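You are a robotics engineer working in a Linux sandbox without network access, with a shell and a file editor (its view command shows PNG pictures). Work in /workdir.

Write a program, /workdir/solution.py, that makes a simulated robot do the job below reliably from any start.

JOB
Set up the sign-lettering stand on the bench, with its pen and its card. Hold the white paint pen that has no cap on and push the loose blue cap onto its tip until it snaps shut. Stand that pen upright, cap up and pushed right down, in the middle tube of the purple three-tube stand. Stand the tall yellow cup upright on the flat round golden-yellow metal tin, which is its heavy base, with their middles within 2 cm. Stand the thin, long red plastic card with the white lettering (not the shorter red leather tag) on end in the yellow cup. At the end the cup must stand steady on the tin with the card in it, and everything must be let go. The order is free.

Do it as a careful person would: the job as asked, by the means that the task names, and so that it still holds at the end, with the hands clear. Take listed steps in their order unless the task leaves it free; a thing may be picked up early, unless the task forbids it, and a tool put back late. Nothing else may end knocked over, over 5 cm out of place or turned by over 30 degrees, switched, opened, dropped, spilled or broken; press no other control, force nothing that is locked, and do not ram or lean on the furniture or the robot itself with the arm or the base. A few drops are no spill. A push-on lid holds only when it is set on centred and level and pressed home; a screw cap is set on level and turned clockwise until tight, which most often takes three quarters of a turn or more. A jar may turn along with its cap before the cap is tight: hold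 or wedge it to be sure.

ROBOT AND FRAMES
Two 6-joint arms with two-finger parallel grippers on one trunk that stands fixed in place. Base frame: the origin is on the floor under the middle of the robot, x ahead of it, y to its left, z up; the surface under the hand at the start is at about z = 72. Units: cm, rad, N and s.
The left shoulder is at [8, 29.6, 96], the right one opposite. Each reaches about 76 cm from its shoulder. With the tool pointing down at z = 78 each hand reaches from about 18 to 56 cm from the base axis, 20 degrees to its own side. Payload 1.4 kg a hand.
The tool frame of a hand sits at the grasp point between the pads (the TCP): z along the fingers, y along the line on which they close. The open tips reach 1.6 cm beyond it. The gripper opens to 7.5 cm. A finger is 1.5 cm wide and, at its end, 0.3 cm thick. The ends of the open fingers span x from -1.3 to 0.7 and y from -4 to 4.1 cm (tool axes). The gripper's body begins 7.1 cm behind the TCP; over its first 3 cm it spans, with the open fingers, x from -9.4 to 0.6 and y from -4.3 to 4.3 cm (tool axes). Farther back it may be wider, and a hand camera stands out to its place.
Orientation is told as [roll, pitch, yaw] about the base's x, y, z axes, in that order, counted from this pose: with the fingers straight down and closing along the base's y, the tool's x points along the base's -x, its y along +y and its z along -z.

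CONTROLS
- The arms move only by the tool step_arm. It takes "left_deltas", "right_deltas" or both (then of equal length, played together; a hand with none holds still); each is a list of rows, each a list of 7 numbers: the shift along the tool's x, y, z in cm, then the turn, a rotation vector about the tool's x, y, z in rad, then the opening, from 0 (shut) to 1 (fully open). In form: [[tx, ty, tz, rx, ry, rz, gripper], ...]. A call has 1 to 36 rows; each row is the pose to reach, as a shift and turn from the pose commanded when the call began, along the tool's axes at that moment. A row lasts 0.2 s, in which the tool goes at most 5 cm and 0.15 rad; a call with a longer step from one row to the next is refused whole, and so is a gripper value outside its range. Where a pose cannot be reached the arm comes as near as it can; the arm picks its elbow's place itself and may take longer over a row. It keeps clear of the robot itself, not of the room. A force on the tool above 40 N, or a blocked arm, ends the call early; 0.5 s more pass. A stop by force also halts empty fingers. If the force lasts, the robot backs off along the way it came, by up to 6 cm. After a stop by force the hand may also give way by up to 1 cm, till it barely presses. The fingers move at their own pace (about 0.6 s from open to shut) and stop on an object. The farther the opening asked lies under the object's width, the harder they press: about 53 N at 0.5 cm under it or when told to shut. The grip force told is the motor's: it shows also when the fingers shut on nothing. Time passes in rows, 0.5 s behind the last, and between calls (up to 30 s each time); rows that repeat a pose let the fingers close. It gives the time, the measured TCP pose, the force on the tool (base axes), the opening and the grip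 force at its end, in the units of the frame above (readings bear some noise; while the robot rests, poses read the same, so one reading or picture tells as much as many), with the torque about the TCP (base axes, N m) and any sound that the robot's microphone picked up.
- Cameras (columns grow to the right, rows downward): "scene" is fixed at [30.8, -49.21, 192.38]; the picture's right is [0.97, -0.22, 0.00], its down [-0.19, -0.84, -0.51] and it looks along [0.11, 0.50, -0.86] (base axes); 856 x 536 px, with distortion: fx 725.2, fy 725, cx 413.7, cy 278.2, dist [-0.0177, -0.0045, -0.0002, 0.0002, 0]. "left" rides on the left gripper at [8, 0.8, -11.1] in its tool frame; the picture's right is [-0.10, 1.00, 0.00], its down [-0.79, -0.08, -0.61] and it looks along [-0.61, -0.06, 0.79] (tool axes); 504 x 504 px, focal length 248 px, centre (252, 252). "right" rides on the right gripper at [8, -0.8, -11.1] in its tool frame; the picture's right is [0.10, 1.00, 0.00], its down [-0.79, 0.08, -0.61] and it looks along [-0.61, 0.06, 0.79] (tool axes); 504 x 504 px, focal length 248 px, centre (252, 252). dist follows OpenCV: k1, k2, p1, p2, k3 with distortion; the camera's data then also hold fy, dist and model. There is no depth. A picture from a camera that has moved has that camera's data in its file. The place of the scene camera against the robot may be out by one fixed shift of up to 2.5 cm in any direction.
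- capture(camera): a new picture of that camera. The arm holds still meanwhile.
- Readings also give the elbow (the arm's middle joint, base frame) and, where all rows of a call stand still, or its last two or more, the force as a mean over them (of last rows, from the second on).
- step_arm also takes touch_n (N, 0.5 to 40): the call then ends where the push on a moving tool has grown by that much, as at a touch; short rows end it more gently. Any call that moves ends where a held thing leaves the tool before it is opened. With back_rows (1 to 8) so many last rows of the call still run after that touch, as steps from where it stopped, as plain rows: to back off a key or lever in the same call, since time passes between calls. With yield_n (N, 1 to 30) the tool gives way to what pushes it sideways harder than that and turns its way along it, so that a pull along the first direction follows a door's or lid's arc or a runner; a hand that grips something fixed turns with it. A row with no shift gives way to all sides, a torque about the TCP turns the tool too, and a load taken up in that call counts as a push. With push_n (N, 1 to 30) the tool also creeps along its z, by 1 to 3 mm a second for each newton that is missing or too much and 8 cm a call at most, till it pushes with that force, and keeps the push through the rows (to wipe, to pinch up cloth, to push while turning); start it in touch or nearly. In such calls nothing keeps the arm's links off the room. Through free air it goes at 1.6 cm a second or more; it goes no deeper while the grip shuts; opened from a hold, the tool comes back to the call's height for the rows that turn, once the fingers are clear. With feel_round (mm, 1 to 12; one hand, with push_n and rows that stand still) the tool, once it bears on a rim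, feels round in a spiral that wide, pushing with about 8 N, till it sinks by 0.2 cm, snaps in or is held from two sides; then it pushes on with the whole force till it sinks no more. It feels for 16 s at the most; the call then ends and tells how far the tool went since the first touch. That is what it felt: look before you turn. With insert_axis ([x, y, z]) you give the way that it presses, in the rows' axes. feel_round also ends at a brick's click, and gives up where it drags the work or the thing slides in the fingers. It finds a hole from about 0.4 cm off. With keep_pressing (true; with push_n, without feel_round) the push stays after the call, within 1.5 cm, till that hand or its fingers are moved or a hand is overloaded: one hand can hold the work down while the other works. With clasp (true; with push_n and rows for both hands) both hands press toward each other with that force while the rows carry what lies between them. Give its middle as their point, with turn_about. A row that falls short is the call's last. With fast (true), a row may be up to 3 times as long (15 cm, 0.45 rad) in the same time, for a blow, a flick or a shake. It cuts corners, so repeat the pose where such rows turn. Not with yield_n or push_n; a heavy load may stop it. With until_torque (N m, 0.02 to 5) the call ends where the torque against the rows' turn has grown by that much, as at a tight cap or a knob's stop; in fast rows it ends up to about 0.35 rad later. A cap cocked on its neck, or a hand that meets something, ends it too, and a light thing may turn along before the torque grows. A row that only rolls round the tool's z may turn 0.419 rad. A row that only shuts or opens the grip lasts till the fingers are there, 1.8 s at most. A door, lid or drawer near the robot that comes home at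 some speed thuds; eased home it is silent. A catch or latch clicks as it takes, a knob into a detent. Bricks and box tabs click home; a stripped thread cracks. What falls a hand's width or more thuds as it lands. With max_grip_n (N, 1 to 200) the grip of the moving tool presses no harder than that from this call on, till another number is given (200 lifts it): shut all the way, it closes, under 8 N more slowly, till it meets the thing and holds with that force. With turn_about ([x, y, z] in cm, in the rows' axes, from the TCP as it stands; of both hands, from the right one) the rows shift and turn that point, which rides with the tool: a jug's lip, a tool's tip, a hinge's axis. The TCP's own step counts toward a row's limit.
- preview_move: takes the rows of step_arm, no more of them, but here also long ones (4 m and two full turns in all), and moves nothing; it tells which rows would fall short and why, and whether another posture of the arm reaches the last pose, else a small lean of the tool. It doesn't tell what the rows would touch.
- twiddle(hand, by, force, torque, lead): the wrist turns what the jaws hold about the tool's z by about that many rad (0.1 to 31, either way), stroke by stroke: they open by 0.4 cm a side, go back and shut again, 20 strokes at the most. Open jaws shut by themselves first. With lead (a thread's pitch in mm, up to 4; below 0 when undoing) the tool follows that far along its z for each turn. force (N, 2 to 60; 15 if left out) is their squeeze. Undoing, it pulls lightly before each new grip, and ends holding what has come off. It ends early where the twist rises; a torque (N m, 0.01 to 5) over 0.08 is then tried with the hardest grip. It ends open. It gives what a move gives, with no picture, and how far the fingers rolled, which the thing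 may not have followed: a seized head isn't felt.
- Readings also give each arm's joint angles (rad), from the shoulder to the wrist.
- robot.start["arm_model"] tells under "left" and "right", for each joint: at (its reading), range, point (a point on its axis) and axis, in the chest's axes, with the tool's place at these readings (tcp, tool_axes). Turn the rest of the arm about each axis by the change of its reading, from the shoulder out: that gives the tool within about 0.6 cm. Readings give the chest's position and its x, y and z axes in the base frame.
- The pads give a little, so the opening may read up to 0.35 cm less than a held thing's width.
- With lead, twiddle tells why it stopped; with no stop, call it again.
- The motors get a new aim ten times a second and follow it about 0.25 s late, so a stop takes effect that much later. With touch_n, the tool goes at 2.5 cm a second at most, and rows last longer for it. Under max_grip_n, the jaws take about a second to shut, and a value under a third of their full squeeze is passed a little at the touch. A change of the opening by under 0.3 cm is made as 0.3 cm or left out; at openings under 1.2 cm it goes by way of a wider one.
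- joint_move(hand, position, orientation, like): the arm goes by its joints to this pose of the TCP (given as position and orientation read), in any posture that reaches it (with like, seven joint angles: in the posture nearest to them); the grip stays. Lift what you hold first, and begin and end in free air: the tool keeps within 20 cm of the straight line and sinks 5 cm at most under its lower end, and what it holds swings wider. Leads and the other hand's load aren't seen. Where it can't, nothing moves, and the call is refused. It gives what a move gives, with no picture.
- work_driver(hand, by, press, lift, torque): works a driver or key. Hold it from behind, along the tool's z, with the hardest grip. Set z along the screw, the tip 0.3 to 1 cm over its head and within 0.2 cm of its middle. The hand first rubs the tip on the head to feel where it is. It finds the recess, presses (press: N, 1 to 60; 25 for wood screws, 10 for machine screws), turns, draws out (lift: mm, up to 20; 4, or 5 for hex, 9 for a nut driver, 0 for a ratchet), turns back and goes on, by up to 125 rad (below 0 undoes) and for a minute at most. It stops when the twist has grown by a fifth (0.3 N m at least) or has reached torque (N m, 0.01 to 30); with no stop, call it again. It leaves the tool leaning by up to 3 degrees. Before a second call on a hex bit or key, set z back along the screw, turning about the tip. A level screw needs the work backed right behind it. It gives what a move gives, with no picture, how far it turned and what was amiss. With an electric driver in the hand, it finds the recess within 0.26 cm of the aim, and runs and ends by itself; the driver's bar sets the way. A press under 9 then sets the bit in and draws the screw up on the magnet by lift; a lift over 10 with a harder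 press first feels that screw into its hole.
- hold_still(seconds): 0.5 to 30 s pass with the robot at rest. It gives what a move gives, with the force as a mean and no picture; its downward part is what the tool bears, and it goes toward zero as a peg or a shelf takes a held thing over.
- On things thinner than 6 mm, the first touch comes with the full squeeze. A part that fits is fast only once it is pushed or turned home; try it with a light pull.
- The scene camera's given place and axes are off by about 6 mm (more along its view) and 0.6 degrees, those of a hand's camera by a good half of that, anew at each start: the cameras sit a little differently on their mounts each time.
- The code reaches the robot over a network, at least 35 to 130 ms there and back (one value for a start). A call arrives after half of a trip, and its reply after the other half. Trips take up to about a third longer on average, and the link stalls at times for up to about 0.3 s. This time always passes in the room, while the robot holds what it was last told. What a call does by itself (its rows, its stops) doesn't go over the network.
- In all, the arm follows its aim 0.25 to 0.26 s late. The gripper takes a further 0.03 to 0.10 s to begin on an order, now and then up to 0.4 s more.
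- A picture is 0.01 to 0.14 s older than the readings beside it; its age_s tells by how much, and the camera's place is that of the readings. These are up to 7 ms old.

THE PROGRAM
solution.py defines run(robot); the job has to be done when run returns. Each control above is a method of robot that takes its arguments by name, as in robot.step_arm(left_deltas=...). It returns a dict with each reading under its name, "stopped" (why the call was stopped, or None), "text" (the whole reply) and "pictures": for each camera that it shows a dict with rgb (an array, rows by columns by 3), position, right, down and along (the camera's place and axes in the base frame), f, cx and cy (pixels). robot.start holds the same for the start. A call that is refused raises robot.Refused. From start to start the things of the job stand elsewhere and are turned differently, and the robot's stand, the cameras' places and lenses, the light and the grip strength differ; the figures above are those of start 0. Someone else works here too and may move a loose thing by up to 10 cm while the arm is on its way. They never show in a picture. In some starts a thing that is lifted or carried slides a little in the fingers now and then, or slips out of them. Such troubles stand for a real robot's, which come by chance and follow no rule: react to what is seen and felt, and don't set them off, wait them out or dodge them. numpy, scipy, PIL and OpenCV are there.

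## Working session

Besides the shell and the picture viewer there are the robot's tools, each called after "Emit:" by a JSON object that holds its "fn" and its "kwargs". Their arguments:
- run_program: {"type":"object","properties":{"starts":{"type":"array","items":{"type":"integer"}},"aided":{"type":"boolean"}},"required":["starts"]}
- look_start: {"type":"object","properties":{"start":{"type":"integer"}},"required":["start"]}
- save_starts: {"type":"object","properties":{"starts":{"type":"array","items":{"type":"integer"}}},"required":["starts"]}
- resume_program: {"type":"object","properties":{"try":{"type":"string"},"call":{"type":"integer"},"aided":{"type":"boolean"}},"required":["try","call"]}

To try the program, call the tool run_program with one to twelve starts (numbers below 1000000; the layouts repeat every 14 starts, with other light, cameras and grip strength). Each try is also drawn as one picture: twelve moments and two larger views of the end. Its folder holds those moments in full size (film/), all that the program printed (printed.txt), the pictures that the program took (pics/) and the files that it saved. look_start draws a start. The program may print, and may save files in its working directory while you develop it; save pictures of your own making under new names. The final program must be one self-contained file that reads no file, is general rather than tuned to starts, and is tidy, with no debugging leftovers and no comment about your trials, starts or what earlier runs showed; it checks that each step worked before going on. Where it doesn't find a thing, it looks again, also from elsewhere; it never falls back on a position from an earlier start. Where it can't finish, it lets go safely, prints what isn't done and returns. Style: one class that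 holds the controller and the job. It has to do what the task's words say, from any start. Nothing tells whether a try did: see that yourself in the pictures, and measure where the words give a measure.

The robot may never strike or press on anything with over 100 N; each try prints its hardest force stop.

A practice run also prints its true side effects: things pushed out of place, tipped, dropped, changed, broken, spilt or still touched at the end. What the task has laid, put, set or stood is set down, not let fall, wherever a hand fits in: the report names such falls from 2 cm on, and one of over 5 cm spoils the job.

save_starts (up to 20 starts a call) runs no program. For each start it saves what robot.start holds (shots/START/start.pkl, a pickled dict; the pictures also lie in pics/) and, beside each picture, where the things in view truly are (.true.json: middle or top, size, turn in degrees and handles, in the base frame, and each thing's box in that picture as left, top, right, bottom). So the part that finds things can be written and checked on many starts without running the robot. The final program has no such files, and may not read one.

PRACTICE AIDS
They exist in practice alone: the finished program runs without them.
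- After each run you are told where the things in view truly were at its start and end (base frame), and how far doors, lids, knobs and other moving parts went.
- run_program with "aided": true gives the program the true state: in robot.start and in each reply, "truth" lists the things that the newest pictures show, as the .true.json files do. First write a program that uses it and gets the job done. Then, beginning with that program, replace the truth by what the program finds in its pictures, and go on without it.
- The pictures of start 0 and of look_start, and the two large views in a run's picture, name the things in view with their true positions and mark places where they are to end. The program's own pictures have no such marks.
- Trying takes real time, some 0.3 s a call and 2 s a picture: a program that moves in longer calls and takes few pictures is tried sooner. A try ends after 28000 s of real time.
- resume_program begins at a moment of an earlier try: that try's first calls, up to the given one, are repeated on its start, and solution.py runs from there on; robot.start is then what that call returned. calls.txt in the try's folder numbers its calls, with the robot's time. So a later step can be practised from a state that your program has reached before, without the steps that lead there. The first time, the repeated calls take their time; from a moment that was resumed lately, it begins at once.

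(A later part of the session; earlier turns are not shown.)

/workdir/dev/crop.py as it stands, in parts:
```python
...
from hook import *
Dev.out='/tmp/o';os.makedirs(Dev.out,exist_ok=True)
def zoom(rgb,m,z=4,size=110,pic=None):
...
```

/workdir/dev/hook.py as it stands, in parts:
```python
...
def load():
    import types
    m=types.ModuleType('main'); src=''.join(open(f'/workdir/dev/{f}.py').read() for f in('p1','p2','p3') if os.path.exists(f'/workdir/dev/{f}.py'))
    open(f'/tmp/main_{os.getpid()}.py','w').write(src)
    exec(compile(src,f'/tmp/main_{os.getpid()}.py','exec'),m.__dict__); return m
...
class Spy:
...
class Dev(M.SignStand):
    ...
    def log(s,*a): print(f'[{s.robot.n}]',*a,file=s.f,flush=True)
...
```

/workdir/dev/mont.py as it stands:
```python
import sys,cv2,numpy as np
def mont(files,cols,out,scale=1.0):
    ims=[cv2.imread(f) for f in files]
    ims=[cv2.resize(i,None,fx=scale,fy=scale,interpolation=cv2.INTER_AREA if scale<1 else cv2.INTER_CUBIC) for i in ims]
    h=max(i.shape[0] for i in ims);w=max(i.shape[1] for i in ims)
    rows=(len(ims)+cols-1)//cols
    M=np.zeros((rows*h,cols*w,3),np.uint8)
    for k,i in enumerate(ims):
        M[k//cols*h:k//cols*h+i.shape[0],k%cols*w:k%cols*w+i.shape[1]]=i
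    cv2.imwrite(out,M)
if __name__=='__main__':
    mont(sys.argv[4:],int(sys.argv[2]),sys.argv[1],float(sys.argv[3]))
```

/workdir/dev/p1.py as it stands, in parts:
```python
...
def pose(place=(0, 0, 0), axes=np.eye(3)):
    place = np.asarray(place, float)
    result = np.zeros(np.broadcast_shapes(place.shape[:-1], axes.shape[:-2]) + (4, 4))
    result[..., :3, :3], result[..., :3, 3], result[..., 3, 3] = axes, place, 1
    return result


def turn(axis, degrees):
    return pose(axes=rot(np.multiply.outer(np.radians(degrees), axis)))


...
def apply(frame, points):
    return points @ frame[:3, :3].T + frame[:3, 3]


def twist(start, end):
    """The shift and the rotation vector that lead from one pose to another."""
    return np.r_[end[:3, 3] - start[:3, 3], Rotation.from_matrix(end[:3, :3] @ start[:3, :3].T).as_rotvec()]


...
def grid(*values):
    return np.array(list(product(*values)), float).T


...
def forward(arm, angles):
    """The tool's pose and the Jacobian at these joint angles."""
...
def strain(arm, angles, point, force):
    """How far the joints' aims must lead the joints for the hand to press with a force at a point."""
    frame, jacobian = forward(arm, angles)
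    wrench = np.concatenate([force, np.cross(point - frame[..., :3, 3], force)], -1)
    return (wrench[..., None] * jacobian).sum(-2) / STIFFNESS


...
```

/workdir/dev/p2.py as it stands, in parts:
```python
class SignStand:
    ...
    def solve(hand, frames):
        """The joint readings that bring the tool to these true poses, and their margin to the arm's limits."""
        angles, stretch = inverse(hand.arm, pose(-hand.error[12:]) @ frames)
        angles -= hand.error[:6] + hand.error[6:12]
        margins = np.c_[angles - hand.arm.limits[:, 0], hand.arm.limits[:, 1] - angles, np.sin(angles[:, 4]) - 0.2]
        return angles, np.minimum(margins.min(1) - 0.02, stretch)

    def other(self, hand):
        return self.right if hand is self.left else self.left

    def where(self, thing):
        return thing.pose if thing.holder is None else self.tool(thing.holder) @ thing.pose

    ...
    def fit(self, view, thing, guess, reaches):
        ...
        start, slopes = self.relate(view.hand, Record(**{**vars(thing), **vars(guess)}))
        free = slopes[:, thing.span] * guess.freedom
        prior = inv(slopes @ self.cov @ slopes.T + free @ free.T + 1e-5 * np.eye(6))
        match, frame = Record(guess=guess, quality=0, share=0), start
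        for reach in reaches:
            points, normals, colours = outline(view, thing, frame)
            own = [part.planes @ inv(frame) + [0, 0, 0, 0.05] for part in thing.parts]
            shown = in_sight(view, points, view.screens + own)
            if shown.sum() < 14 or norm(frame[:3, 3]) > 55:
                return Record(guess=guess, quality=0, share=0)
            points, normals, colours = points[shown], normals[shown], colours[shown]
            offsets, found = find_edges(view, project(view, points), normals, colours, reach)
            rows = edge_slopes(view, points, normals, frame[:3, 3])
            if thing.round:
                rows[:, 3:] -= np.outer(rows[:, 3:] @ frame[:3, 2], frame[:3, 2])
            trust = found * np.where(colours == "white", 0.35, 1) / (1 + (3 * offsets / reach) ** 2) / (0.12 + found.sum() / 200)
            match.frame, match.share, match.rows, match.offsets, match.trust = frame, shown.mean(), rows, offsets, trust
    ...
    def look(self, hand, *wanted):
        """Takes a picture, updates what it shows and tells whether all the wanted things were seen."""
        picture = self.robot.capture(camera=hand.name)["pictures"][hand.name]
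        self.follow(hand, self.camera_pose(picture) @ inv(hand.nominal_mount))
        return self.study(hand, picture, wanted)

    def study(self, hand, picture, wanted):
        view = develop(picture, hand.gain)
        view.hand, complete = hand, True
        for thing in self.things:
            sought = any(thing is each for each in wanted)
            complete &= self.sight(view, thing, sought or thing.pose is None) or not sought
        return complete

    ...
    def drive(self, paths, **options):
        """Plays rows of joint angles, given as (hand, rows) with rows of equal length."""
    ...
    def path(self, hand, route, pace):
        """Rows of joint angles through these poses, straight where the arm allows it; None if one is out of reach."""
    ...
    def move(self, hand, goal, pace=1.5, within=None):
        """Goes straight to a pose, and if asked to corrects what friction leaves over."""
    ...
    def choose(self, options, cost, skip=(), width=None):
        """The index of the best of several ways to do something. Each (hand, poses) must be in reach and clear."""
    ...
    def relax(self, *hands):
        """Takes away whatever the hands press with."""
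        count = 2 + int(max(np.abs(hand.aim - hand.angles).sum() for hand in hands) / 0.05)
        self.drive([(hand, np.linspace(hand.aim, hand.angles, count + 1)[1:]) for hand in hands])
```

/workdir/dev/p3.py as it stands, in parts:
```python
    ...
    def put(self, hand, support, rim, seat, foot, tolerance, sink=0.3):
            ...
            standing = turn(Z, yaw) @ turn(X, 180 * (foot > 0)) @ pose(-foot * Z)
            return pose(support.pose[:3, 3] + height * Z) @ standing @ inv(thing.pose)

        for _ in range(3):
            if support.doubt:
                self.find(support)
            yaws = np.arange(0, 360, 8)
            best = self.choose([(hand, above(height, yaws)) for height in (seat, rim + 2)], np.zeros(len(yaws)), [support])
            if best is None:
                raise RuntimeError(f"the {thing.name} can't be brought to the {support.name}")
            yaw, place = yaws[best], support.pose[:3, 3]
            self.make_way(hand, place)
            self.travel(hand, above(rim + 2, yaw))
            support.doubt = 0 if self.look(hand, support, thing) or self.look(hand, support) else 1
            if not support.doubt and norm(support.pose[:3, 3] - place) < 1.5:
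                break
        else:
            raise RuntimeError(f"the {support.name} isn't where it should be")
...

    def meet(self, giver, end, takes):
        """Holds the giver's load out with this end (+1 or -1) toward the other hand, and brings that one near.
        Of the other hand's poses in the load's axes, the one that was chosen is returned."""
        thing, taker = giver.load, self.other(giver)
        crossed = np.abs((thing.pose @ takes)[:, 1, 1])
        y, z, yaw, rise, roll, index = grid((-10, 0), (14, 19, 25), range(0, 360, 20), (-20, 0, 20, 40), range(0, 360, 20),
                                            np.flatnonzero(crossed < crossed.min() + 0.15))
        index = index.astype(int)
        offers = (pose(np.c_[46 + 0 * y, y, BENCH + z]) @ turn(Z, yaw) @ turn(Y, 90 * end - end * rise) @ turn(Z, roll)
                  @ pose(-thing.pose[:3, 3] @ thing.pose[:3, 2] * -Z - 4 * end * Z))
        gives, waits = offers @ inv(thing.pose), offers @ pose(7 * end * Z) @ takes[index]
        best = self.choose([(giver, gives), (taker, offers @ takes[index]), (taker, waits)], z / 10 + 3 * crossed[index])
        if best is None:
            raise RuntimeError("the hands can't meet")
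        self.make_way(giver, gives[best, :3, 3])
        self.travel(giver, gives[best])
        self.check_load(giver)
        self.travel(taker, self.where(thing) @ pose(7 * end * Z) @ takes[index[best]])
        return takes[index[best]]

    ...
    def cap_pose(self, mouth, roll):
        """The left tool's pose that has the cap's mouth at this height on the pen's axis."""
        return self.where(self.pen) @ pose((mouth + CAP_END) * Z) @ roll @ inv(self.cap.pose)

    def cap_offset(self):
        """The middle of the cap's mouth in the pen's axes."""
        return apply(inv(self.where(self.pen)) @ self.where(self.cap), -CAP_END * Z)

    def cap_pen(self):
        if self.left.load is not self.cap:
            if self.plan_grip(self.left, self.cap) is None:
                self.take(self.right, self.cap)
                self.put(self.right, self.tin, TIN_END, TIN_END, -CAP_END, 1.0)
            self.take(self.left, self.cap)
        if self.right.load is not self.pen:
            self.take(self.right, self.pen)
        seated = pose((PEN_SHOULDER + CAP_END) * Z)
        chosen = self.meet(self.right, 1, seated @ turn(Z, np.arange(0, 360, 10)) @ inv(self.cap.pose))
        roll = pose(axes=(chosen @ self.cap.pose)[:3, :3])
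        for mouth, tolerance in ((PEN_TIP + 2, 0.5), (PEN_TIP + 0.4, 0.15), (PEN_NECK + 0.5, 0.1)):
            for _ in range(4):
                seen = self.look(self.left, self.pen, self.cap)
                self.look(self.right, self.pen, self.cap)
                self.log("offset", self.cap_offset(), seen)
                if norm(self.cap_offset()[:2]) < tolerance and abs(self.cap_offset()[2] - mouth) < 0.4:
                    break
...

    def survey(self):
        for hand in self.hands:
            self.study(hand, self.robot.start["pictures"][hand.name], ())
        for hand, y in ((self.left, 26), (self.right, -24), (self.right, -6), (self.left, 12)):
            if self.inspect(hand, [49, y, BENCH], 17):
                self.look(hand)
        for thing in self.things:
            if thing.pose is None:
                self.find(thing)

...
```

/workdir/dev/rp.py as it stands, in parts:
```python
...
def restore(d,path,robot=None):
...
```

```bash
cd /workdir; python3 - <<'E'
p=open('dev/p3.py').read()
old=p[p.index('    def meet(self'):p.index('        if best is None:\n            raise RuntimeError("the hands can\'t meet")')]
new='''    def meet(self, giver, end, takes, stiff=False):
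        """Holds the giver's load out with this end (+1 or -1) toward the other hand, and brings that one near.
        Of the other hand's poses in the load's axes, the one that was chosen is returned."""
        thing, taker = giver.load, self.other(giver)
        x, y, z, yaw, rise, roll = grid((42, 47), (-10, 0), (13, 18, 24), range(0, 360, 15), (-20, 0, 20, 40), range(0, 360, 15))
        offers = (pose(np.c_[x, y, BENCH + z]) @ turn(Z, yaw) @ turn(Y, end * (90 - rise)) @ turn(Z, roll) @ pose(-4 * end * Z))
        crossed = np.abs((thing.pose @ takes)[:, 1, 1])
        offer, index = grid(np.flatnonzero(self.solve(giver, offers @ inv(thing.pose))[1] > 0.05),
                            np.flatnonzero(crossed < crossed.min() + 0.4)).astype(int)
        offers = offers[offer]
        gives, joins, waits = offers @ inv(thing.pose), offers @ takes[index], offers @ pose(7 * end * Z) @ takes[index]
        cost = z[offer] / 10 + 3 * crossed[index]
        if stiff:
            cost += 15 * np.max([strain(hand.arm, self.solve(hand, frames)[0], offers[:, :3, 3], offers[:, :3, 2]) ** 2 @ STIFFNESS
                                 for hand, frames in ((giver, gives), (taker, joins))], 0)
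        best = self.choose([(giver, gives), (taker, joins), (taker, waits)], cost)
'''
p=p.replace(old,new)
old=p[p.index('        chosen = self.meet(self.right'):p.index('    def survey(self)')]
new='''        chosen = self.meet(self.right, 1, seated @ turn(Z, np.arange(0, 360, 10)) @ inv(self.cap.pose), stiff=True)
        roll = pose(axes=(chosen @ self.cap.pose)[:3, :3])
        self.log("angles", [h.angles for h in self.hands])
        for mouth, tolerance in ((PEN_TIP + 2, 0.5), (PEN_TIP + 0.4, 0.12)):
            for _ in range(4):
                seen = self.look(self.left, self.pen, self.cap)
                self.look(self.right, self.pen, self.cap)
                self.log("offset", self.cap_offset(), seen)
                if norm(self.cap_offset()[:2]) < tolerance and abs(self.cap_offset()[2] - mouth) < 0.4:
                    break
                self.move(self.left, self.cap_pose(mouth, roll), pace=0.8, within=0.7 * tolerance)
        for mouth in (PEN_NECK + 0.3, PEN_NECK - 0.6, PEN_SHOULDER + 0.3, PEN_SHOULDER - 0.3):
            self.move(self.left, self.cap_pose(mouth, roll), pace=0.3)
            self.log("offset by readings", self.cap_offset())
            self.look(self.left, self.pen, self.cap)
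            self.look(self.right, self.pen, self.cap)
            self.log("offset", self.cap_offset())
        if self.cap_offset()[2] > 4.6:
            return
        base = [hand.aim for hand in self.hands]
        axis, point = self.where(self.pen)[:3, 2], self.where(self.cap)[:3, 3]
        strains = [strain(hand.arm, hand.angles, point, -hand.side * axis) for hand in self.hands]
        self.heard = ""
        for force in (3, 6, 9, 12, 15, 18, 21, 24, 27, 30):
            self.drive([(hand, np.linspace(hand.aim, start + force * each, 4)[[1, 2, 3, 3]]) for hand, start, each in zip(self.hands, base, strains)])
            self.log("force", force, self.cap_offset(), [self.robot.last[h.name + "_wrist_force"] for h in self.hands], [np.degrees(h.aim - h.angles) for h in self.hands],
                     [norm(twist(forward(h.arm, h.aim)[0], forward(h.arm, h.angles)[0])[:3]).round(2) for h in self.hands])
            if force % 6 == 0:
                self.look(self.left, self.pen, self.cap)
                self.log("offset", self.cap_offset())
            if "click" in self.heard or "snap" in self.heard:
                break
        self.relax(*self.hands)
        self.look(self.left, self.pen, self.cap)
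        self.look(self.right, self.pen, self.cap)
        self.log("offset", self.cap_offset())

'''
p=p.replace(old,new); open('dev/p3.py','w').write(p)
E
cat >> dev/rp.py <<'E'
def resume(robot,run,k):
    d=Dev.__new__(Dev); d.f=open('log.txt','w'); d.k=0; d.robot=Spy(robot); d.robot.n=k
    S=restore(d,f'/workdir/runs/{run}/st/{k}.pkl'); d.robot.fresh=S['truth']
    d.study(getattr(d,S['hand']),S['picture'],[getattr(d,n) for n in S['wanted']]); return d
E
sed -i "s/^Dev.out='\/tmp\/o';os.makedirs(Dev.out,exist_ok=True)/os.makedirs('\/tmp\/o',exist_ok=True)/" dev/crop.py
cat > solution.py <<'E'
import sys
sys.path.insert(0,'/workdir/dev')
import rp
def run(robot):
    d=rp.resume(robot,'005_start1',77)
    d.cap_pen()
E
cat > dev/lg.sh <<'E'
#!/bin/bash
sed 's/stand[?]* q[^|]*| //; s/tin[?]* q[^|]*| //; s/cup[?]* q[^|]*| //; s/card[?]* q[^|]*| //; s/array//g; s/  */ /g' /workdir/runs/$1/log.txt | cut -c1-${2:-230}
E
chmod +x dev/lg.sh
```

```text
(no output)
```

Emit:
{"fn": "resume_program", "kwargs": {"try": "005_start1", "call": 77, "aided": true}}

```text
start 1: the program ran to its end; ended at 175 s after 57 calls; force stops 0; side effects: paint pen blue is still touched; paint pen blue/cap is still touched; picture: runs/006_start1/film.png
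truly, at the start (base frame, cm): paint pen middle [50.1, -9.9, 72.8], turned 91.0 degrees; paint pen stand middle well top [54.0, 10.0, 72.8], turned 0.0 degrees; pen cup middle [50.1, 33.3, 76.5], turned -119.0 degrees; wax tin middle [46.6, -2.0, 73.0], turned -165.0 degrees; colour swatch middle [51.8, 23.4, 72.2], turned -94.0 degrees; pen tub top [50.1, 33.3, 72.4], turned -119.0 degrees; wheeled stand middle [10.5, 299.0, 33.7], turned 0.0 degrees; paint pen cap middle [48.0, -28.0, 74.0], turned 0.0 degrees; badge front middle [61.2, -48.5, 72.3], turned -88.0 degrees; paint pen stand middle [54.0, 10.0, 74.4], turned 0.0 degrees; badge back middle [61.2, -40.0, 72.3], turned -88.0 degrees; leather key tag middle [63.0, -58.0, 72.2], turned -88.0 degrees; ball bearing middle [60.5, -28.5, 72.3], turned -92.0 degrees; printed vase middle [65.1, 27.1, 76.5], turned 20.0 degrees; badge front middle [68.0, -47.0, 72.3], turned -95.0 degrees; game turret middle [54.0, 50.0, 74.8], turned -95.0 degrees
truly, at the end (base frame, cm): paint pen middle [42.6, -13.5, 81.2], turned 90.0 degrees; paint pen stand middle well top [54.0, 10.0, 72.8], turned 0.0 degrees; pen cup middle [50.1, 33.3, 76.5], turned -119.0 degrees; wax tin middle [46.6, -2.0, 73.0], turned -165.0 degrees; colour swatch middle [51.8, 23.4, 72.2], turned -94.0 degrees; pen tub top [50.1, 33.3, 72.4], turned -119.0 degrees; wheeled stand middle [10.5, 299.0, 33.7], turned 0.0 degrees; paint pen cap middle [42.0, -9.6, 85.0], turned 30.0 degrees; idler wheel middle [61.2, -20.0, 72.9], turned -88.0 degrees; brass insert middle [60.5, -5.5, 72.6], turned -92.0 degrees; ball bearing middle [60.5, -28.5, 72.3], turned -92.0 degrees; brass insert middle [64.0, -7.5, 72.6], turned -88.0 degrees; printed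 mount middle [61.0, 1.5, 72.9], turned -88.0 degrees; paint pen stand middle [54.0, 10.0, 74.4], turned 0.0 degrees; idler wheel middle [68.0, -18.0, 72.9], turned -95.0 degrees; brass insert middle [67.5, -6.0, 72.6], turned -95.0 degrees
```

```bash
cd /workdir; dev/lg.sh 006_start1 330; ls runs/006_start1/ov
```

```text
[77] look r ['pen'] True 0.2s pen q1.03 s0.8 m0[ 0.33 -0.02 -0.04]
[79] travel right [ 42.5 -14.5 82.1] err [-0.01 -0.16 -0.3 ] [-0.3 0.4 -0.1] F[-1.2, -0.5, 3.2]
[80] look r ['pen'] True 0.1s pen q0.69 s0.8 m1[ 0.18 -0.2 -0.02]
[82] travel left [40.4 -3.2 90.6] err [-0.2 -0.01 -0.19] [ 0.2 0.3 -0.2] F[-2.9, 1.8, 1.7]
[82] meet right 1 . 
[82] angles [([ 0.67, 0.31, 2.41, -0.94, 1.29, 0.47]), ([ 0.08, 0.68, 2.56, -1.2 , 0.56, -0.93])]
[83] look l ['pen', 'cap'] True 0.1s pen q0.68 s0.8 m3[ 0.15 -0.12 0.08] | cap q0.76 s0.9 m167[ 0.27 -0.41 -0.16]
[84] look r ['pen', 'cap'] True 0.2s pen q0.67 s0.8 m0[ 0.21 -0.2 -0.01] | cap q0.89 s0.7 m2[ 0.29 -0.71 -0.32]
[84] offset [0.03 0.22 9.13] True
[85] move left [40.5 -4. 89.9] err [-0.07 0.03 -0.05] [ 0. -0.1 -0.1] F[-1.3, 1.7, 1.2]
[86] look l ['pen', 'cap'] True 0.1s pen q0.75 s0.8 m7[ 0.14 -0.07 0.11] | cap q0.84 s0.9 m288[ 0.54 -0.61 -0.21]
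[87] look r ['pen', 'cap'] True 0.1s pen q0.65 s0.8 m0[ 0.21 -0.21 0.01] | cap q0.62 s0.3 m12[ 0.78 -0.79 -0.29]
[87] offset [ 0.17 -0.89 8.15] True
[88] move left [40.8 -4.3 90. ] err [-0.02 0.11 0.11] [-0.2 -0.2 0.1] F[-4.1, 2.3, -0.2]
[89] look l ['pen', 'cap'] True 0.1s pen q0.81 s0.8 m5[ 0.22 -0.02 0.07] | cap q0.68 s0.9 m5[ 0.6 -0.57 -0.4 ]
[90] look r ['pen', 'cap'] True 0.2s pen q0.65 s0.8 m1[ 0.26 -0.1 0.01] | cap q0.87 s0.6 m4[0.43 0.31 0.15]
[90] offset [-0.03 0.87 9.46] True
[91] move left [40.7 -4.9 89.3] err [ 0.02 0.07 -0.05] [ 0.2 0.3 -0. ] F[1.1, -0.3, 2.5]
[92] look l ['pen', 'cap'] True 0.1s pen q0.69 s0.8 m11[ 0.18 -0.01 0.08] | cap q0.75 s0.9 m116[ 0.54 -0.5 -0.33]
[93] look r ['pen', 'cap'] True 0.2s pen q0.67 s0.8 m1[ 0.25 -0.12 0.01] | cap q0.92 s0.4 m8[0.29 0.22 0.03]
[93] offset [ 0.27 -0.09 8.2 ] True
[94] look l ['pen', 'cap'] True 0.1s pen q0.72 s0.8 m5[ 0.24 -0.12 0.02] | cap q0.72 s0.9 m368[ 0.54 -0.51 -0.39]
[95] look r ['pen', 'cap'] True 0.2s pen q0.65 s0.8 m1[ 0.24 -0.03 0.02] | cap q0.92 s0.4 m8[0.29 0.24 0.03]
[95] offset [ 0.28 -0.08 8.23] True
[97] move left [41.2 -6.4 88.3] err [-0. 0.02 0.01] [-0.2 -0.1 0. ] F[-3.0, 2.1, 0.7]
[98] look l ['pen', 'cap'] True 0.1s pen q0.69 s0.7 m10[0.2 0.07 0.1 ] | cap q0.83 s0.8 m273[ 0.58 -0.56 -0.33]
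[99] look r ['pen', 'cap'] True 0.2s pen q0.64 s0.8 m1[ 0.24 -0.04 0.02] | cap q1.00 s0.3 m2[0.26 0.08 0.02]
[99] offset [-0.12 0.05 6.33] True
[102] move left [41.3 -6.2 88.4] err [-0.05 -0.01 -0.03] [ 0. -0. -0.1] F[0.5, -0.4, -2.0]
[103] look l ['pen', 'cap'] True 0.1s pen q0.70 s0.7 m6[0.19 0.04 0.1 ] | cap q0.84 s0.8 m256[ 0.55 -0.72 -0.39]
[104] look r ['pen', 'cap'] True 0.2s pen q0.64 s0.8 m1[ 0.24 -0.06 0.03] | cap q0.92 s0.3 m4[0.22 0.11 0.07]
[104] offset [0.05 0.09 6.61] True
[105] move left [41.6 -7.3 87.5] err [-0.18 0.1 -0.15] [0.1 0.1 0. ] F[-2.0, 2.5, 1.2]
[105] offset by readings [0.07 0.22 5.25]
[106] look l ['pen', 'cap'] True 0.1s pen q0.66 s0.6 m4[0.15 0.02 0.06] | cap q0.72 s0.7 m93[ 0.39 -0.6 -0.43]
[107] look r ['pen', 'cap'] False 0.1s pen q0.64 s0.7 m2[ 0.25 -0.1 0.02]
[107] offset [ 0.07 -0.45 4.56]
[108] move left [41.9 -7.4 87.6] err [0.2 0.01 0.4 ] [-0.7 -0.9 0.5] F[-3.8, 3.5, 1.3]
[108] offset by readings [-0.08 -0.4 4.67]
[109] look l ['pen', 'cap'] True 0.1s pen q0.68 s0.5 m1[ 0.08 -0.03 0.18] | cap q0.71 s0.7 m5[ 0.22 -0.35 -0.39]
[110] look r ['pen', 'cap'] False 0.1s pen q0.64 s0.7 m1[ 0.15 -0.15 0.1 ]
[110] offset [-0.13 -0.27 4.76]
[111] move left [42.2 -8.2 87. ] err [0.19 0.07 0.68] [-1. -0.9 0.2] F[-2.9, 4.4, 2.0]
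[111] offset by readings [-0.33 -0.39 4.41]
[112] look l ['pen', 'cap'] True 0.1s pen q0.69 s0.5 m3[0.08 0.09 0.07] | cap q0.78 s0.6 m6[ 0.22 -0.48 -0.44]
[113] look r ['pen', 'cap'] False 0.1s pen q0.66 s0.7 m1[ 0.25 -0.05 0.03]
[113] offset [-0.16 -0.35 4.58]
[114] move left [42.7 -9.1 86.3] err [0.25 0.14 0.56] [-0.3 -0.6 0.7] F[-2.1, 2.5, 3.9]
[114] offset by readings [-0.14 -0.52 3.55]
[115] look l ['pen', 'cap'] True 0.1s pen q0.68 s0.4 m1[0.15 0.05 0.08] | cap q0.86 s0.6 m2[ 0.31 -0.54 -0.41]
[116] look r ['pen', 'cap'] False 0.1s pen q0.65 s0.7 m1[ 0.25 -0.09 0.02]
[116] offset [-0.07 -0.46 3.69]
[117] force 3 [-0.14 -0.49 3.39] [[-1.2, 4.0, 3.9], [-0.3, -2.8, -1.7]] [([ 0.78, 1.58, -0.43, 0.33, -1.18, 0.03]), ([ 1.14, -0.62, -0.4 , -2.7 , -4.27, -0.15])] [np.float64(1.58), np.float64(2.35)]
[118] force 6 [-0.16 -0.44 3.17] [[-2.6, 7.3, 5.3], [1.3, -6.2, -3.6]] [([ 1.24, 1.93, -0.11, 0.3 , -1.53, 0.21]), ([ 1.75, -1.09, -0.6 , -4.23, -6.41, -0.28])] [np.float64(2.34), np.float64(3.62)]
[119] look l ['pen', 'cap'] True 0.1s pen q0.78 s0.4 m2[-0.01 0.15 0.13] | cap q0.83 s0.5 m1[ 0.25 -0.59 -0.43]
[119] offset [-0.05 -0.58 3.21]
[120] force 9 [-0.15 -0.58 3.03] [[-2.6, 7.9, 6.0], [-0.5, -7.3, -3.4]] [([ 1.65, 2.38, 0.12, 0.34, -1.99, 0.33]), ([ 2.39, -1.66, -0.74, -5.73, -8.39, -0.74])] [np.float64(3.12), np.float64(4.88)]
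[121] force 12 [-0.21 -0.59 2.79] [[-2.2, 10.7, 7.7], [1.4, -9.3, -8.4]] [([ 2.04, 2.71, 0.2 , 0.58, -2.41, 0.31]), ([ 2.91, -2.1 , -1. , -7.7 , -10.51, -0.68])] [np.float64(3.77), np.float64(6.14)]
[122] look l ['pen', 'cap'] True 0.1s pen q0.77 s0.4 m3[-0.12 0.17 0.11] | cap q0.82 s0.5 m7[ 0.27 -0.67 -0.49]
[122] offset [-0.07 -0.68 2.88]
[123] force 15 [-0.17 -0.65 2.64] [[-2.7, 12.3, 9.4], [1.6, -10.6, -7.2]] [([ 2.5 , 3.15, 0.27, 0.92, -2.78, 0.4 ]), ([ 3.48, -2.63, -1.21, -9.01, -12.66, -1.64])] [np.float64(4.55), np.float64(7.31)]
[124] force 18 [-0.25 -0.58 2.43] [[-2.4, 12.7, 10.6], [0.6, -12.3, -12.8]] [([ 2.97, 3.43, 0.28, 1.42, -2.93, 0.54]), ([ 4.1 , -3. , -1.39, -11.16, -14.79, -1.37])] [np.float64(5.2), np.float64(8.54)]
[125] look l ['pen', 'cap'] True 0.1s pen q0.64 s0.4 m5[-0.2 0.23 0.09] | cap q0.78 s0.4 m5[ 0.21 -0.78 -0.55]
[125] offset [-0.1 -0.74 2.58]
[126] force 21 [-0.24 -0.68 2.26] [[-0.8, 13.5, 11.3], [1.7, -12.8, -12.3]] [([ 3.35, 3.91, 0.42, 1.63, -3.38, 0.47]), ([ 4.68, -3.63, -1.61, -12.02, -16.71, -2.27])] [np.float64(5.97), np.float64(9.56)]
[127] force 24 [-0.28 -0.54 1.94] [[-3.3, 17.3, 12.7], [1.8, -16.3, -10.6]] [([ 3.84, 4.35, 0.53, 1.76, -3.52, 0.53]), ([ 5.27, -4.09, -1.9 , -13.2 , -18.61, -2.76])] [np.float64(6.67), np.float64(10.54)]
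[128] look l ['pen', 'cap'] True 0.1s pen q0.61 s0.4 m7[-0.26 0.3 0.05] | cap q0.71 s0.4 m4[ 0.19 -0.78 -0.64]
[128] offset [-0.15 -0.72 2.14]
[129] force 27 [-0.28 -0.38 1.91] [[-1.4, 18.2, 15.3], [2.5, -17.9, -18.5]] [([ 4.23, 4.83, 0.61, 1.69, -3.86, 0.73]), ([ 5.79, -4.29, -2.01, -15.28, -20.96, -2.14])] [np.float64(7.3), np.float64(11.58)]
[130] force 30 [-0.35 -0.19 1.69] [[-2.5, 20.8, 17.4], [4.0, -20.6, -17.7]] [([ 4.7 , 5.09, 0.74, 1.86, -3.98, 0.78]), ([ 6.42, -4.66, -2.15, -17.48, -23.08, -1.74])] [np.float64(7.9), np.float64(12.68)]
[131] look l ['pen', 'cap'] True 0.4s pen q1.03 s0.3 m0[-0.19 -0.2 -0.07] | cap q0.80 s0.4 m10[-0.02 -0.9 -0.65]
[131] offset [-0.14 -0.24 2.41]
[133] look l ['pen', 'cap'] False 0.4s pen? q0.57 s0.4 m-1 | cap q0.72 s0.7 m26[ 0.44 -0.35 -0.43]
[134] look r ['pen', 'cap'] False 0.4s pen? q0.56 s0.9 m-1
[134] offset [ 0.19 -0.67 3.83]
[134] cap_pen 
077.jpg
080.jpg
083.jpg
084.jpg
086.jpg
087.jpg
089.jpg
090.jpg
092.jpg
093.jpg
094.jpg
095.jpg
098.jpg
099.jpg
103.jpg
104.jpg
106.jpg
107.jpg
109.jpg
110.jpg
112.jpg
113.jpg
115.jpg
116.jpg
119.jpg
122.jpg
125.jpg
128.jpg
131.jpg
133.jpg
134.jpg
```

```bash
cd /workdir; python3 dev/rp.py 006_start1 83,86,98,103,106,115,128,133 pen,cap > /dev/null; cp view/a.png view/b.png; python3 dev/mont.py view/a.png 2 0.7 runs/006_start1/ov/{083,084,103,104}.jpg
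```

```text
(no output)
```

View /workdir/view/a.png

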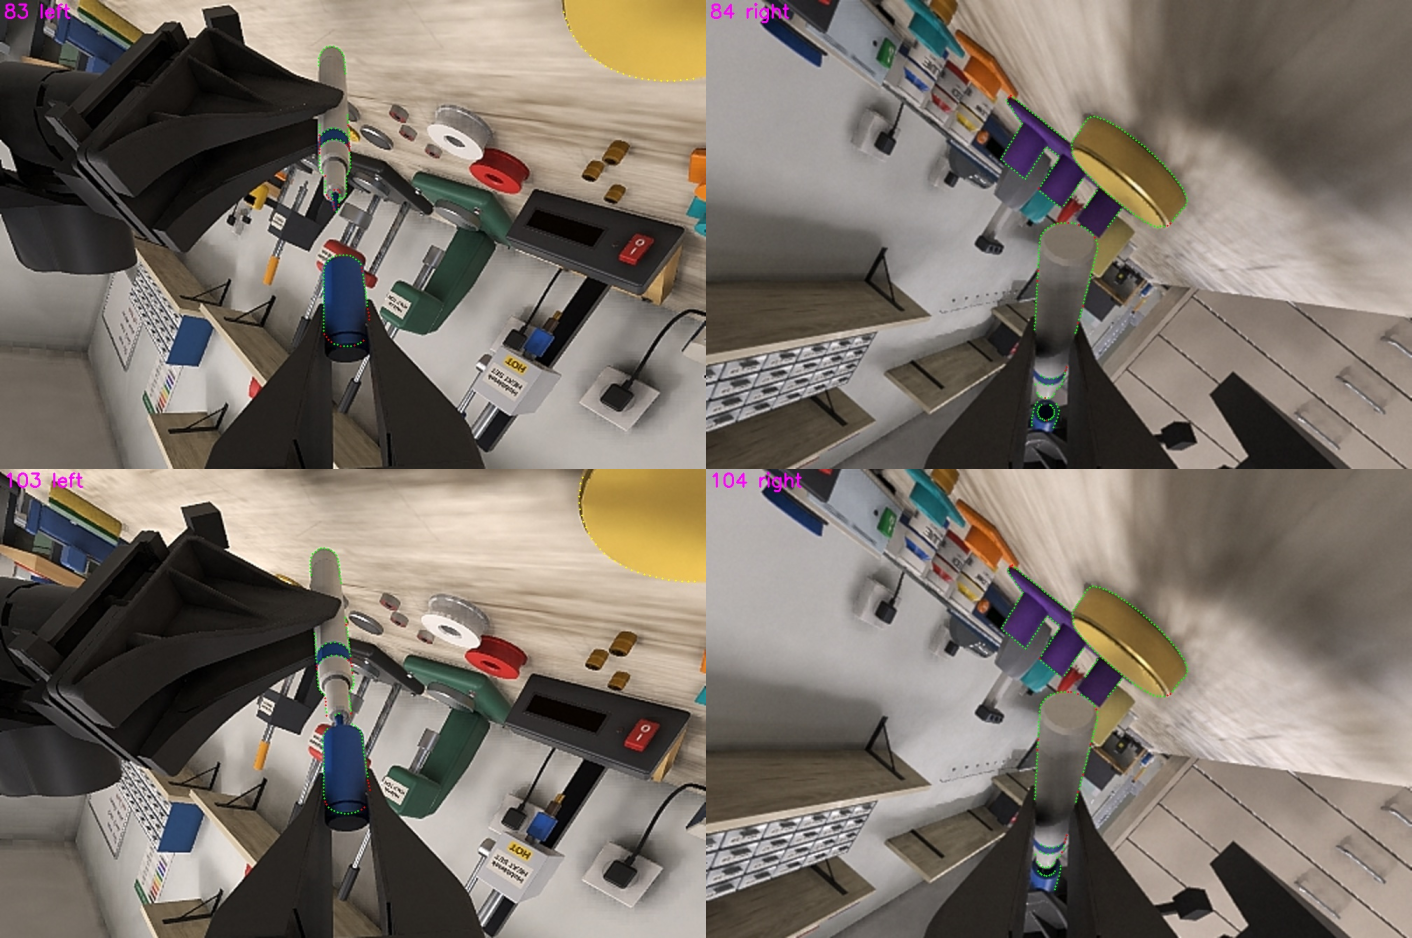

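View /workdir/view/b.png

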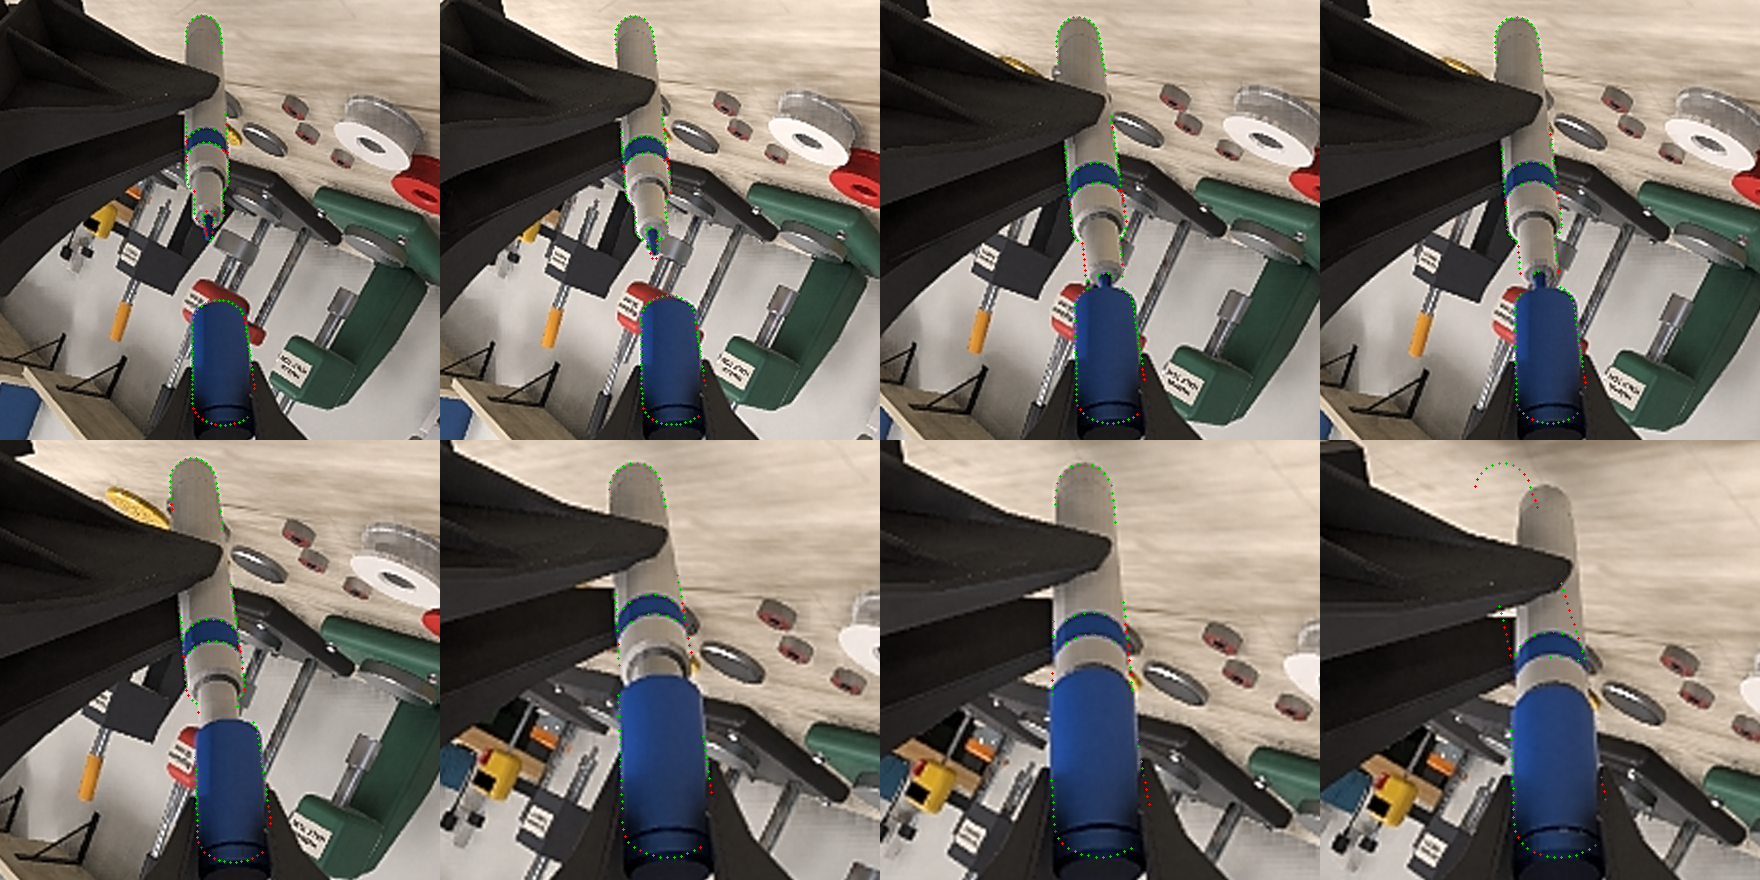

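```bash
cd /workdir; python3 - <<'E'
import pickle,numpy as np,sys
sys.path.insert(0,'dev'); import hook
for k in (98,103,106,109,112,115,119,122,125,128,131,133,134):
    S=pickle.load(open(f'runs/006_start1/st/{k}.pkl','rb')); T=S['truth']
    if 'paint pen' in T and 'paint pen cap' in T:
        p,c=T['paint pen'],T['paint pen cap']; v=np.array(c['centre'])-p['centre']
        print(k,p['centre'],c['centre'],np.linalg.norm(v).round(2),(v/np.linalg.norm(v)))
print(p);print(c)
E
cat runs/006_start1/printed.txt | head; tail -22 runs/006_start1/calls.txt
```

```text
98 [42.7, -13.1, 82.0] [41.0, -7.1, 87.4] 8.25 [-0.21  0.73  0.65]
103 [42.7, -13.1, 82.0] [41.1, -6.8, 87.4] 8.45 [-0.19  0.75  0.64]
106 [42.7, -13.1, 82.0] [41.3, -7.7, 86.5] 7.17 [-0.2   0.75  0.63]
109 [42.9, -13.2, 81.9] [41.7, -8.1, 86.9] 7.24 [-0.17  0.7   0.69]
112 [43.1, -13.8, 81.7] [42.2, -8.6, 86.6] 7.2 [-0.12  0.72  0.68]
115 [43.2, -14.0, 81.5] [42.6, -9.4, 85.8] 6.33 [-0.09  0.73  0.68]
119 [43.2, -14.0, 81.4] [42.6, -9.5, 85.6] 6.18 [-0.1   0.73  0.68]
122 [43.0, -13.8, 81.3] [42.4, -9.5, 85.4] 5.97 [-0.1   0.72  0.69]
125 [42.8, -13.7, 81.2] [42.3, -9.5, 85.2] 5.82 [-0.09  0.72  0.69]
128 [42.6, -13.5, 81.4] [42.1, -9.6, 85.2] 5.47 [-0.09  0.71  0.69]
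131 [42.5, -13.5, 81.3] [41.9, -9.6, 84.9] 5.34 [-0.11  0.73  0.67]
133 [42.6, -13.5, 81.2] [42.0, -9.6, 85.0] 5.48 [-0.11  0.71  0.69]
134 [42.6, -13.5, 81.2] [42.0, -9.6, 85.0] 5.48 [-0.11  0.71  0.69]
{'name': 'paint pen', 'centre': [42.6, -13.5, 81.2], 'size': [1.6, 1.6, 12.3], 'yaw': 90.0, 'tilt': 48, 'foot_top_z': [76.4, 86.0]}
{'name': 'paint pen cap', 'centre': [42.0, -9.6, 85.0], 'size': [1.8, 1.8, 4.0], 'yaw': 30.0, 'tilt': 42, 'foot_top_z': [82.7, 87.3]}
113 149.5 s capture
114 152.5 s step_arm
115 152.7 s capture
116 152.9 s capture
117 154.4 s step_arm
118 155.9 s step_arm
119 156.0 s capture
120 157.5 s step_arm
121 159.0 s step_arm
122 159.1 s capture
123 160.7 s step_arm
124 162.1 s step_arm
125 162.2 s capture
126 163.8 s step_arm
127 165.4 s step_arm
128 165.6 s capture
129 167.1 s step_arm
130 168.5 s step_arm
131 168.7 s capture
132 173.9 s step_arm
133 174.0 s capture
134 174.5 s capture
```

View /workdir/runs/006_start1/film.png

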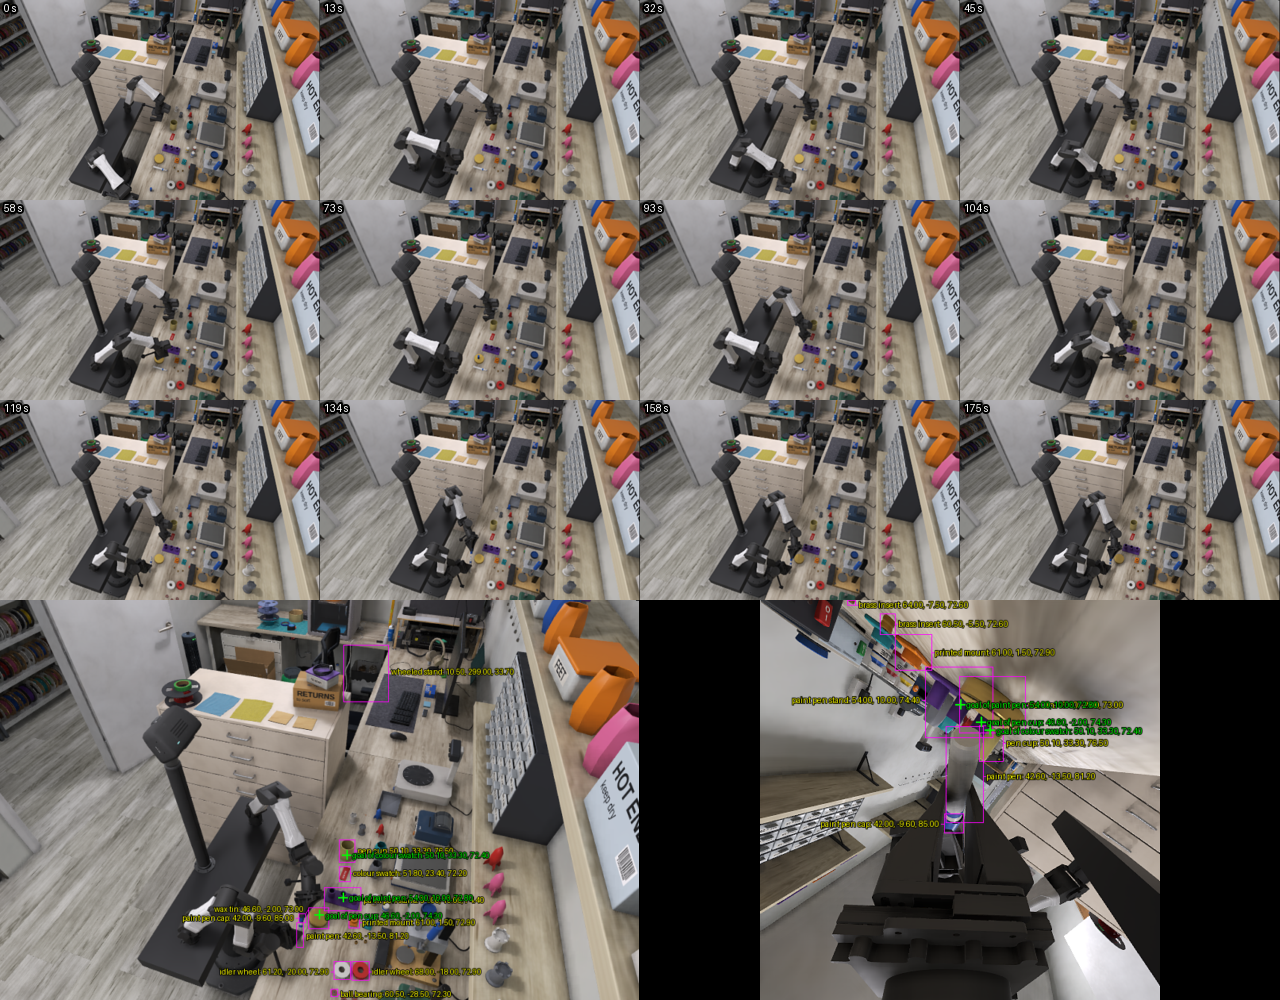

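```bash
cd /workdir; python3 - <<'E'
p=open('dev/p2.py').read()
old='''            if shown.sum() < 14 or'''
new='''            if thing.holder is view.hand:  # blue turns black in the shade between the fingers
                shown &= (colours != "blue") | (apply(view.hand.mount, points)[:, 2] > 0.2)
            if shown.sum() < 14 or'''
p=p.replace(old,new); open('dev/p2.py','w').write(p)
E
python3 dev/rp.py 006_start1 83+84+86+87+89+90+92+93+98+99+103+104+106+107+109+112+115+119+122+125+128+131+133 cap | sed 's/stand[?]* q[^|]*| //; s/tin[?]* q[^|]*| //; s/cup[?]* q[^|]*| //; s/card[?]* q[^|]*| //; s/array//g; s/  */ /g'
```

```text
[83] look l ['pen', 'cap'] True 0.1s pen q0.68 s0.8 m3[ 0.15 -0.11 0.08] | cap q1.00 s0.5 m2[0.07 0.06 0.14]
 offset [0.3 0.3 9.89] [ 0.05 -0.54]
[84] look r ['pen', 'cap'] True 0.1s pen q0.67 s0.8 m0[ 0.22 -0.2 -0.01] | cap q0.88 s0.7 m5[ 0.21 -0.09 0.1 ]
 offset [0.24 0.25 9.88] [-0.15 -1.2 ]
[86] look l ['pen', 'cap'] True 0.1s pen q0.75 s0.8 m7[ 0.14 -0.08 0.09] | cap q0.96 s0.5 m1[ 0.28 -0.14 0.07]
 offset [0.28 0.08 8.69] [-2.82 -0.87]
[87] look r ['pen', 'cap'] True 0.1s pen q0.66 s0.8 m1[ 0.22 -0.2 -0. ] | cap q0.96 s0.6 m1[ 0.27 -0.14 0.04]
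 offset [0.23 0.18 8.85] [-2.98 -0.47]
[89] look l ['pen', 'cap'] True 0.1s pen q0.80 s0.7 m4[ 0.22 -0.05 0.05] | cap q0.96 s0.5 m3[0.33 0.03 0.06]
 offset [-0.06 0.83 9.1 ] [ -3.61 -18.19]
[90] look r ['pen', 'cap'] True 0.1s pen q0.65 s0.8 m0[ 0.26 -0.12 -0. ] | cap q0.79 s0.6 m7[0.34 0.03 0.06]
 offset [-0.07 0.84 9.2 ] [ -3.59 -18.34]
[92] look l ['pen', 'cap'] True 0.1s pen q0.69 s0.8 m11[ 0.18 -0.03 0.08] | cap q1.00 s0.5 m1[ 0.35 -0.13 0.03]
 offset [ 0.25 -0.26 7.82] [-3.43 2.06]
[93] look r ['pen', 'cap'] True 0.1s pen q0.67 s0.8 m0[ 0.25 -0.14 0.01] | cap q0.92 s0.4 m2[ 0.28 -0.08 0.01]
 offset [ 0.22 -0.1 7.99] [-3.55 2.29]
[98] look l ['pen', 'cap'] True 0.1s pen q0.68 s0.7 m3[0.22 0.02 0.08] | cap q0.91 s0.5 m3[ 0.29 -0.04 0.07]
 offset [-0.08 0. 6.18] [-3.18 -0.78]
[99] look r ['pen', 'cap'] True 0.1s pen q0.64 s0.8 m1[ 0.25 -0.06 0.01] | cap q1.00 s0.3 m1[ 0.26 -0.04 0.08]
 offset [-0.12 0.05 6.32] [-3.29 -0.57]
[103] look l ['pen', 'cap'] True 0.1s pen q0.70 s0.7 m8[0.18 0.03 0.1 ] | cap q0.88 s0.5 m1[ 0.23 -0.12 0.05]
 offset [0.1 0.04 6.31] [-2.58 -1.24]
[104] look r ['pen', 'cap'] True 0.1s pen q0.64 s0.8 m0[ 0.25 -0.08 0.01] | cap q0.92 s0.3 m3[ 0.21 -0.13 0.07]
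 offset [0.04 0.08 6.46] [-2.74 -1.08]
[106] look l ['pen', 'cap'] True 0.1s pen q0.67 s0.6 m3[0.15 0.01 0.07] | cap q0.96 s0.5 m1[ 0.15 -0.05 0.07]
 offset [0.17 0.15 5.12] [-3.48 -1.08]
[107] look r ['pen', 'cap'] False 0.1s pen q0.65 s0.8 m0[ 0.25 -0.11 0.02]
 offset [0.15 0.24 5.27] [-3.58 -1.01]
[109] look l ['pen', 'cap'] True 0.1s pen q0.68 s0.5 m1[ 0.07 -0.03 0.17] | cap q1.00 s0.5 m2[0.19 0.02 0.1 ]
 offset [-0.03 0.16 5.29] [ -3.55 -16.28]
[112] look l ['pen', 'cap'] True 0.1s pen q0.66 s0.5 m3[0.03 0.12 0.04] | cap q0.96 s0.5 m3[ 0.14 -0.06 0.02]
 offset [-0.03 0.01 5.1 ] [ -4.58 -15.87]
[115] look l ['pen', 'cap'] True 0.1s pen q0.67 s0.4 m1[0.01 0.16 0.03] | cap q1.00 s0.5 m0[ 0.18 -0.1 -0. ]
 offset [ 0.02 -0.09 4.15] [ -4.1 -16.16]
[119] look l ['pen', 'cap'] True 0.1s pen q0.79 s0.4 m3[-0.17 0.27 0.06] | cap q0.96 s0.5 m1[ 0.08 -0.13 -0.04]
 offset [ 0.03 -0.12 3.85] [ -3.47 -16.56]
[122] look l ['pen', 'cap'] True 0.1s pen q0.75 s0.4 m4[-0.26 0.28 0.04] | cap q1.00 s0.3 m3[ 0.1 -0.17 -0.1 ]
 offset [ 0.03 -0.17 3.57] [ -3.07 -16.77]
[125] look l ['pen', 'cap'] True 0.1s pen q0.76 s0.4 m6[-0.32 0.34 0.05] | cap q1.00 s0.2 m1[ 0.06 -0.28 -0.14]
 offset [ 0.02 -0.23 3.26] [ -2.78 -16.46]
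[128] look l ['pen', 'cap'] True 0.4s pen q0.79 s0.4 m1[-0.32 0.06 -0.05] | cap q1.00 s0.4 m1[-0.02 -0.36 -0.21]
 offset [-0.01 -0.05 3.08] [ -1.93 -16.26]
[131] look l ['pen', 'cap'] True 0.3s pen q1.05 s0.2 m7[-0.36 0.13 -0. ] | cap q0.75 s0.6 m27[-0.32 -0.67 -0.85]
 offset [0.04 0.64 2.31] [ -1.16 -20.33]
[133] look l ['pen', 'cap'] False 0.4s pen? q0.72 s0.3 m-1 | cap q0.62 s0.7 m4[ 0.03 -0.1 -0.65]
 offset [0.32 0.38 3.64] [ -2.99 -18.11]
```

```bash
cd /workdir; python3 - <<'E'
p=open('dev/p3.py').read()
old=p[p.index('        base = [hand.aim for hand'):p.index('            self.log("force", force')]
new='''        self.heard = ""
        for force in (3, 6, 9, 12, 15, 18, 21, 24, 27, 30):
            axis, point = self.where(self.pen)[:3, 2], self.where(self.cap)[:3, 3]
            self.drive([(hand, np.linspace(hand.aim, hand.angles + strain(hand.arm, hand.angles, point, -hand.side * force * axis), 4)[[1, 2, 3, 3]])
                        for hand in self.hands])
'''
p=p.replace(old,new)
p=p.replace('self.log("offset", self.cap_offset()','self.log("offset", np.degrees((inv(self.where(self.pen)) @ self.where(self.cap))[:2, 2]), self.cap_offset()')
open('dev/p3.py','w').write(p)
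E
cat > dev/pc.py <<'E'
import pickle,numpy as np,sys,glob
sys.path.insert(0,'/workdir/dev'); import hook
for k in sorted(int(f.split('/')[-1][:-4]) for f in glob.glob(f'runs/{sys.argv[1]}/st/*.pkl')):
    S=pickle.load(open(f'runs/{sys.argv[1]}/st/{k}.pkl','rb')); T=S['truth']
    if 'paint pen' in T and 'paint pen cap' in T and S['hand']=='left':
        p,c=T['paint pen'],T['paint pen cap']; v=np.array(c['centre'])-p['centre']
        if np.linalg.norm(v)<9: print(k,p['centre'],c['centre'],np.linalg.norm(v).round(2),p.get('tilt'),c.get('tilt'))
E
```

```text
(no output)
```

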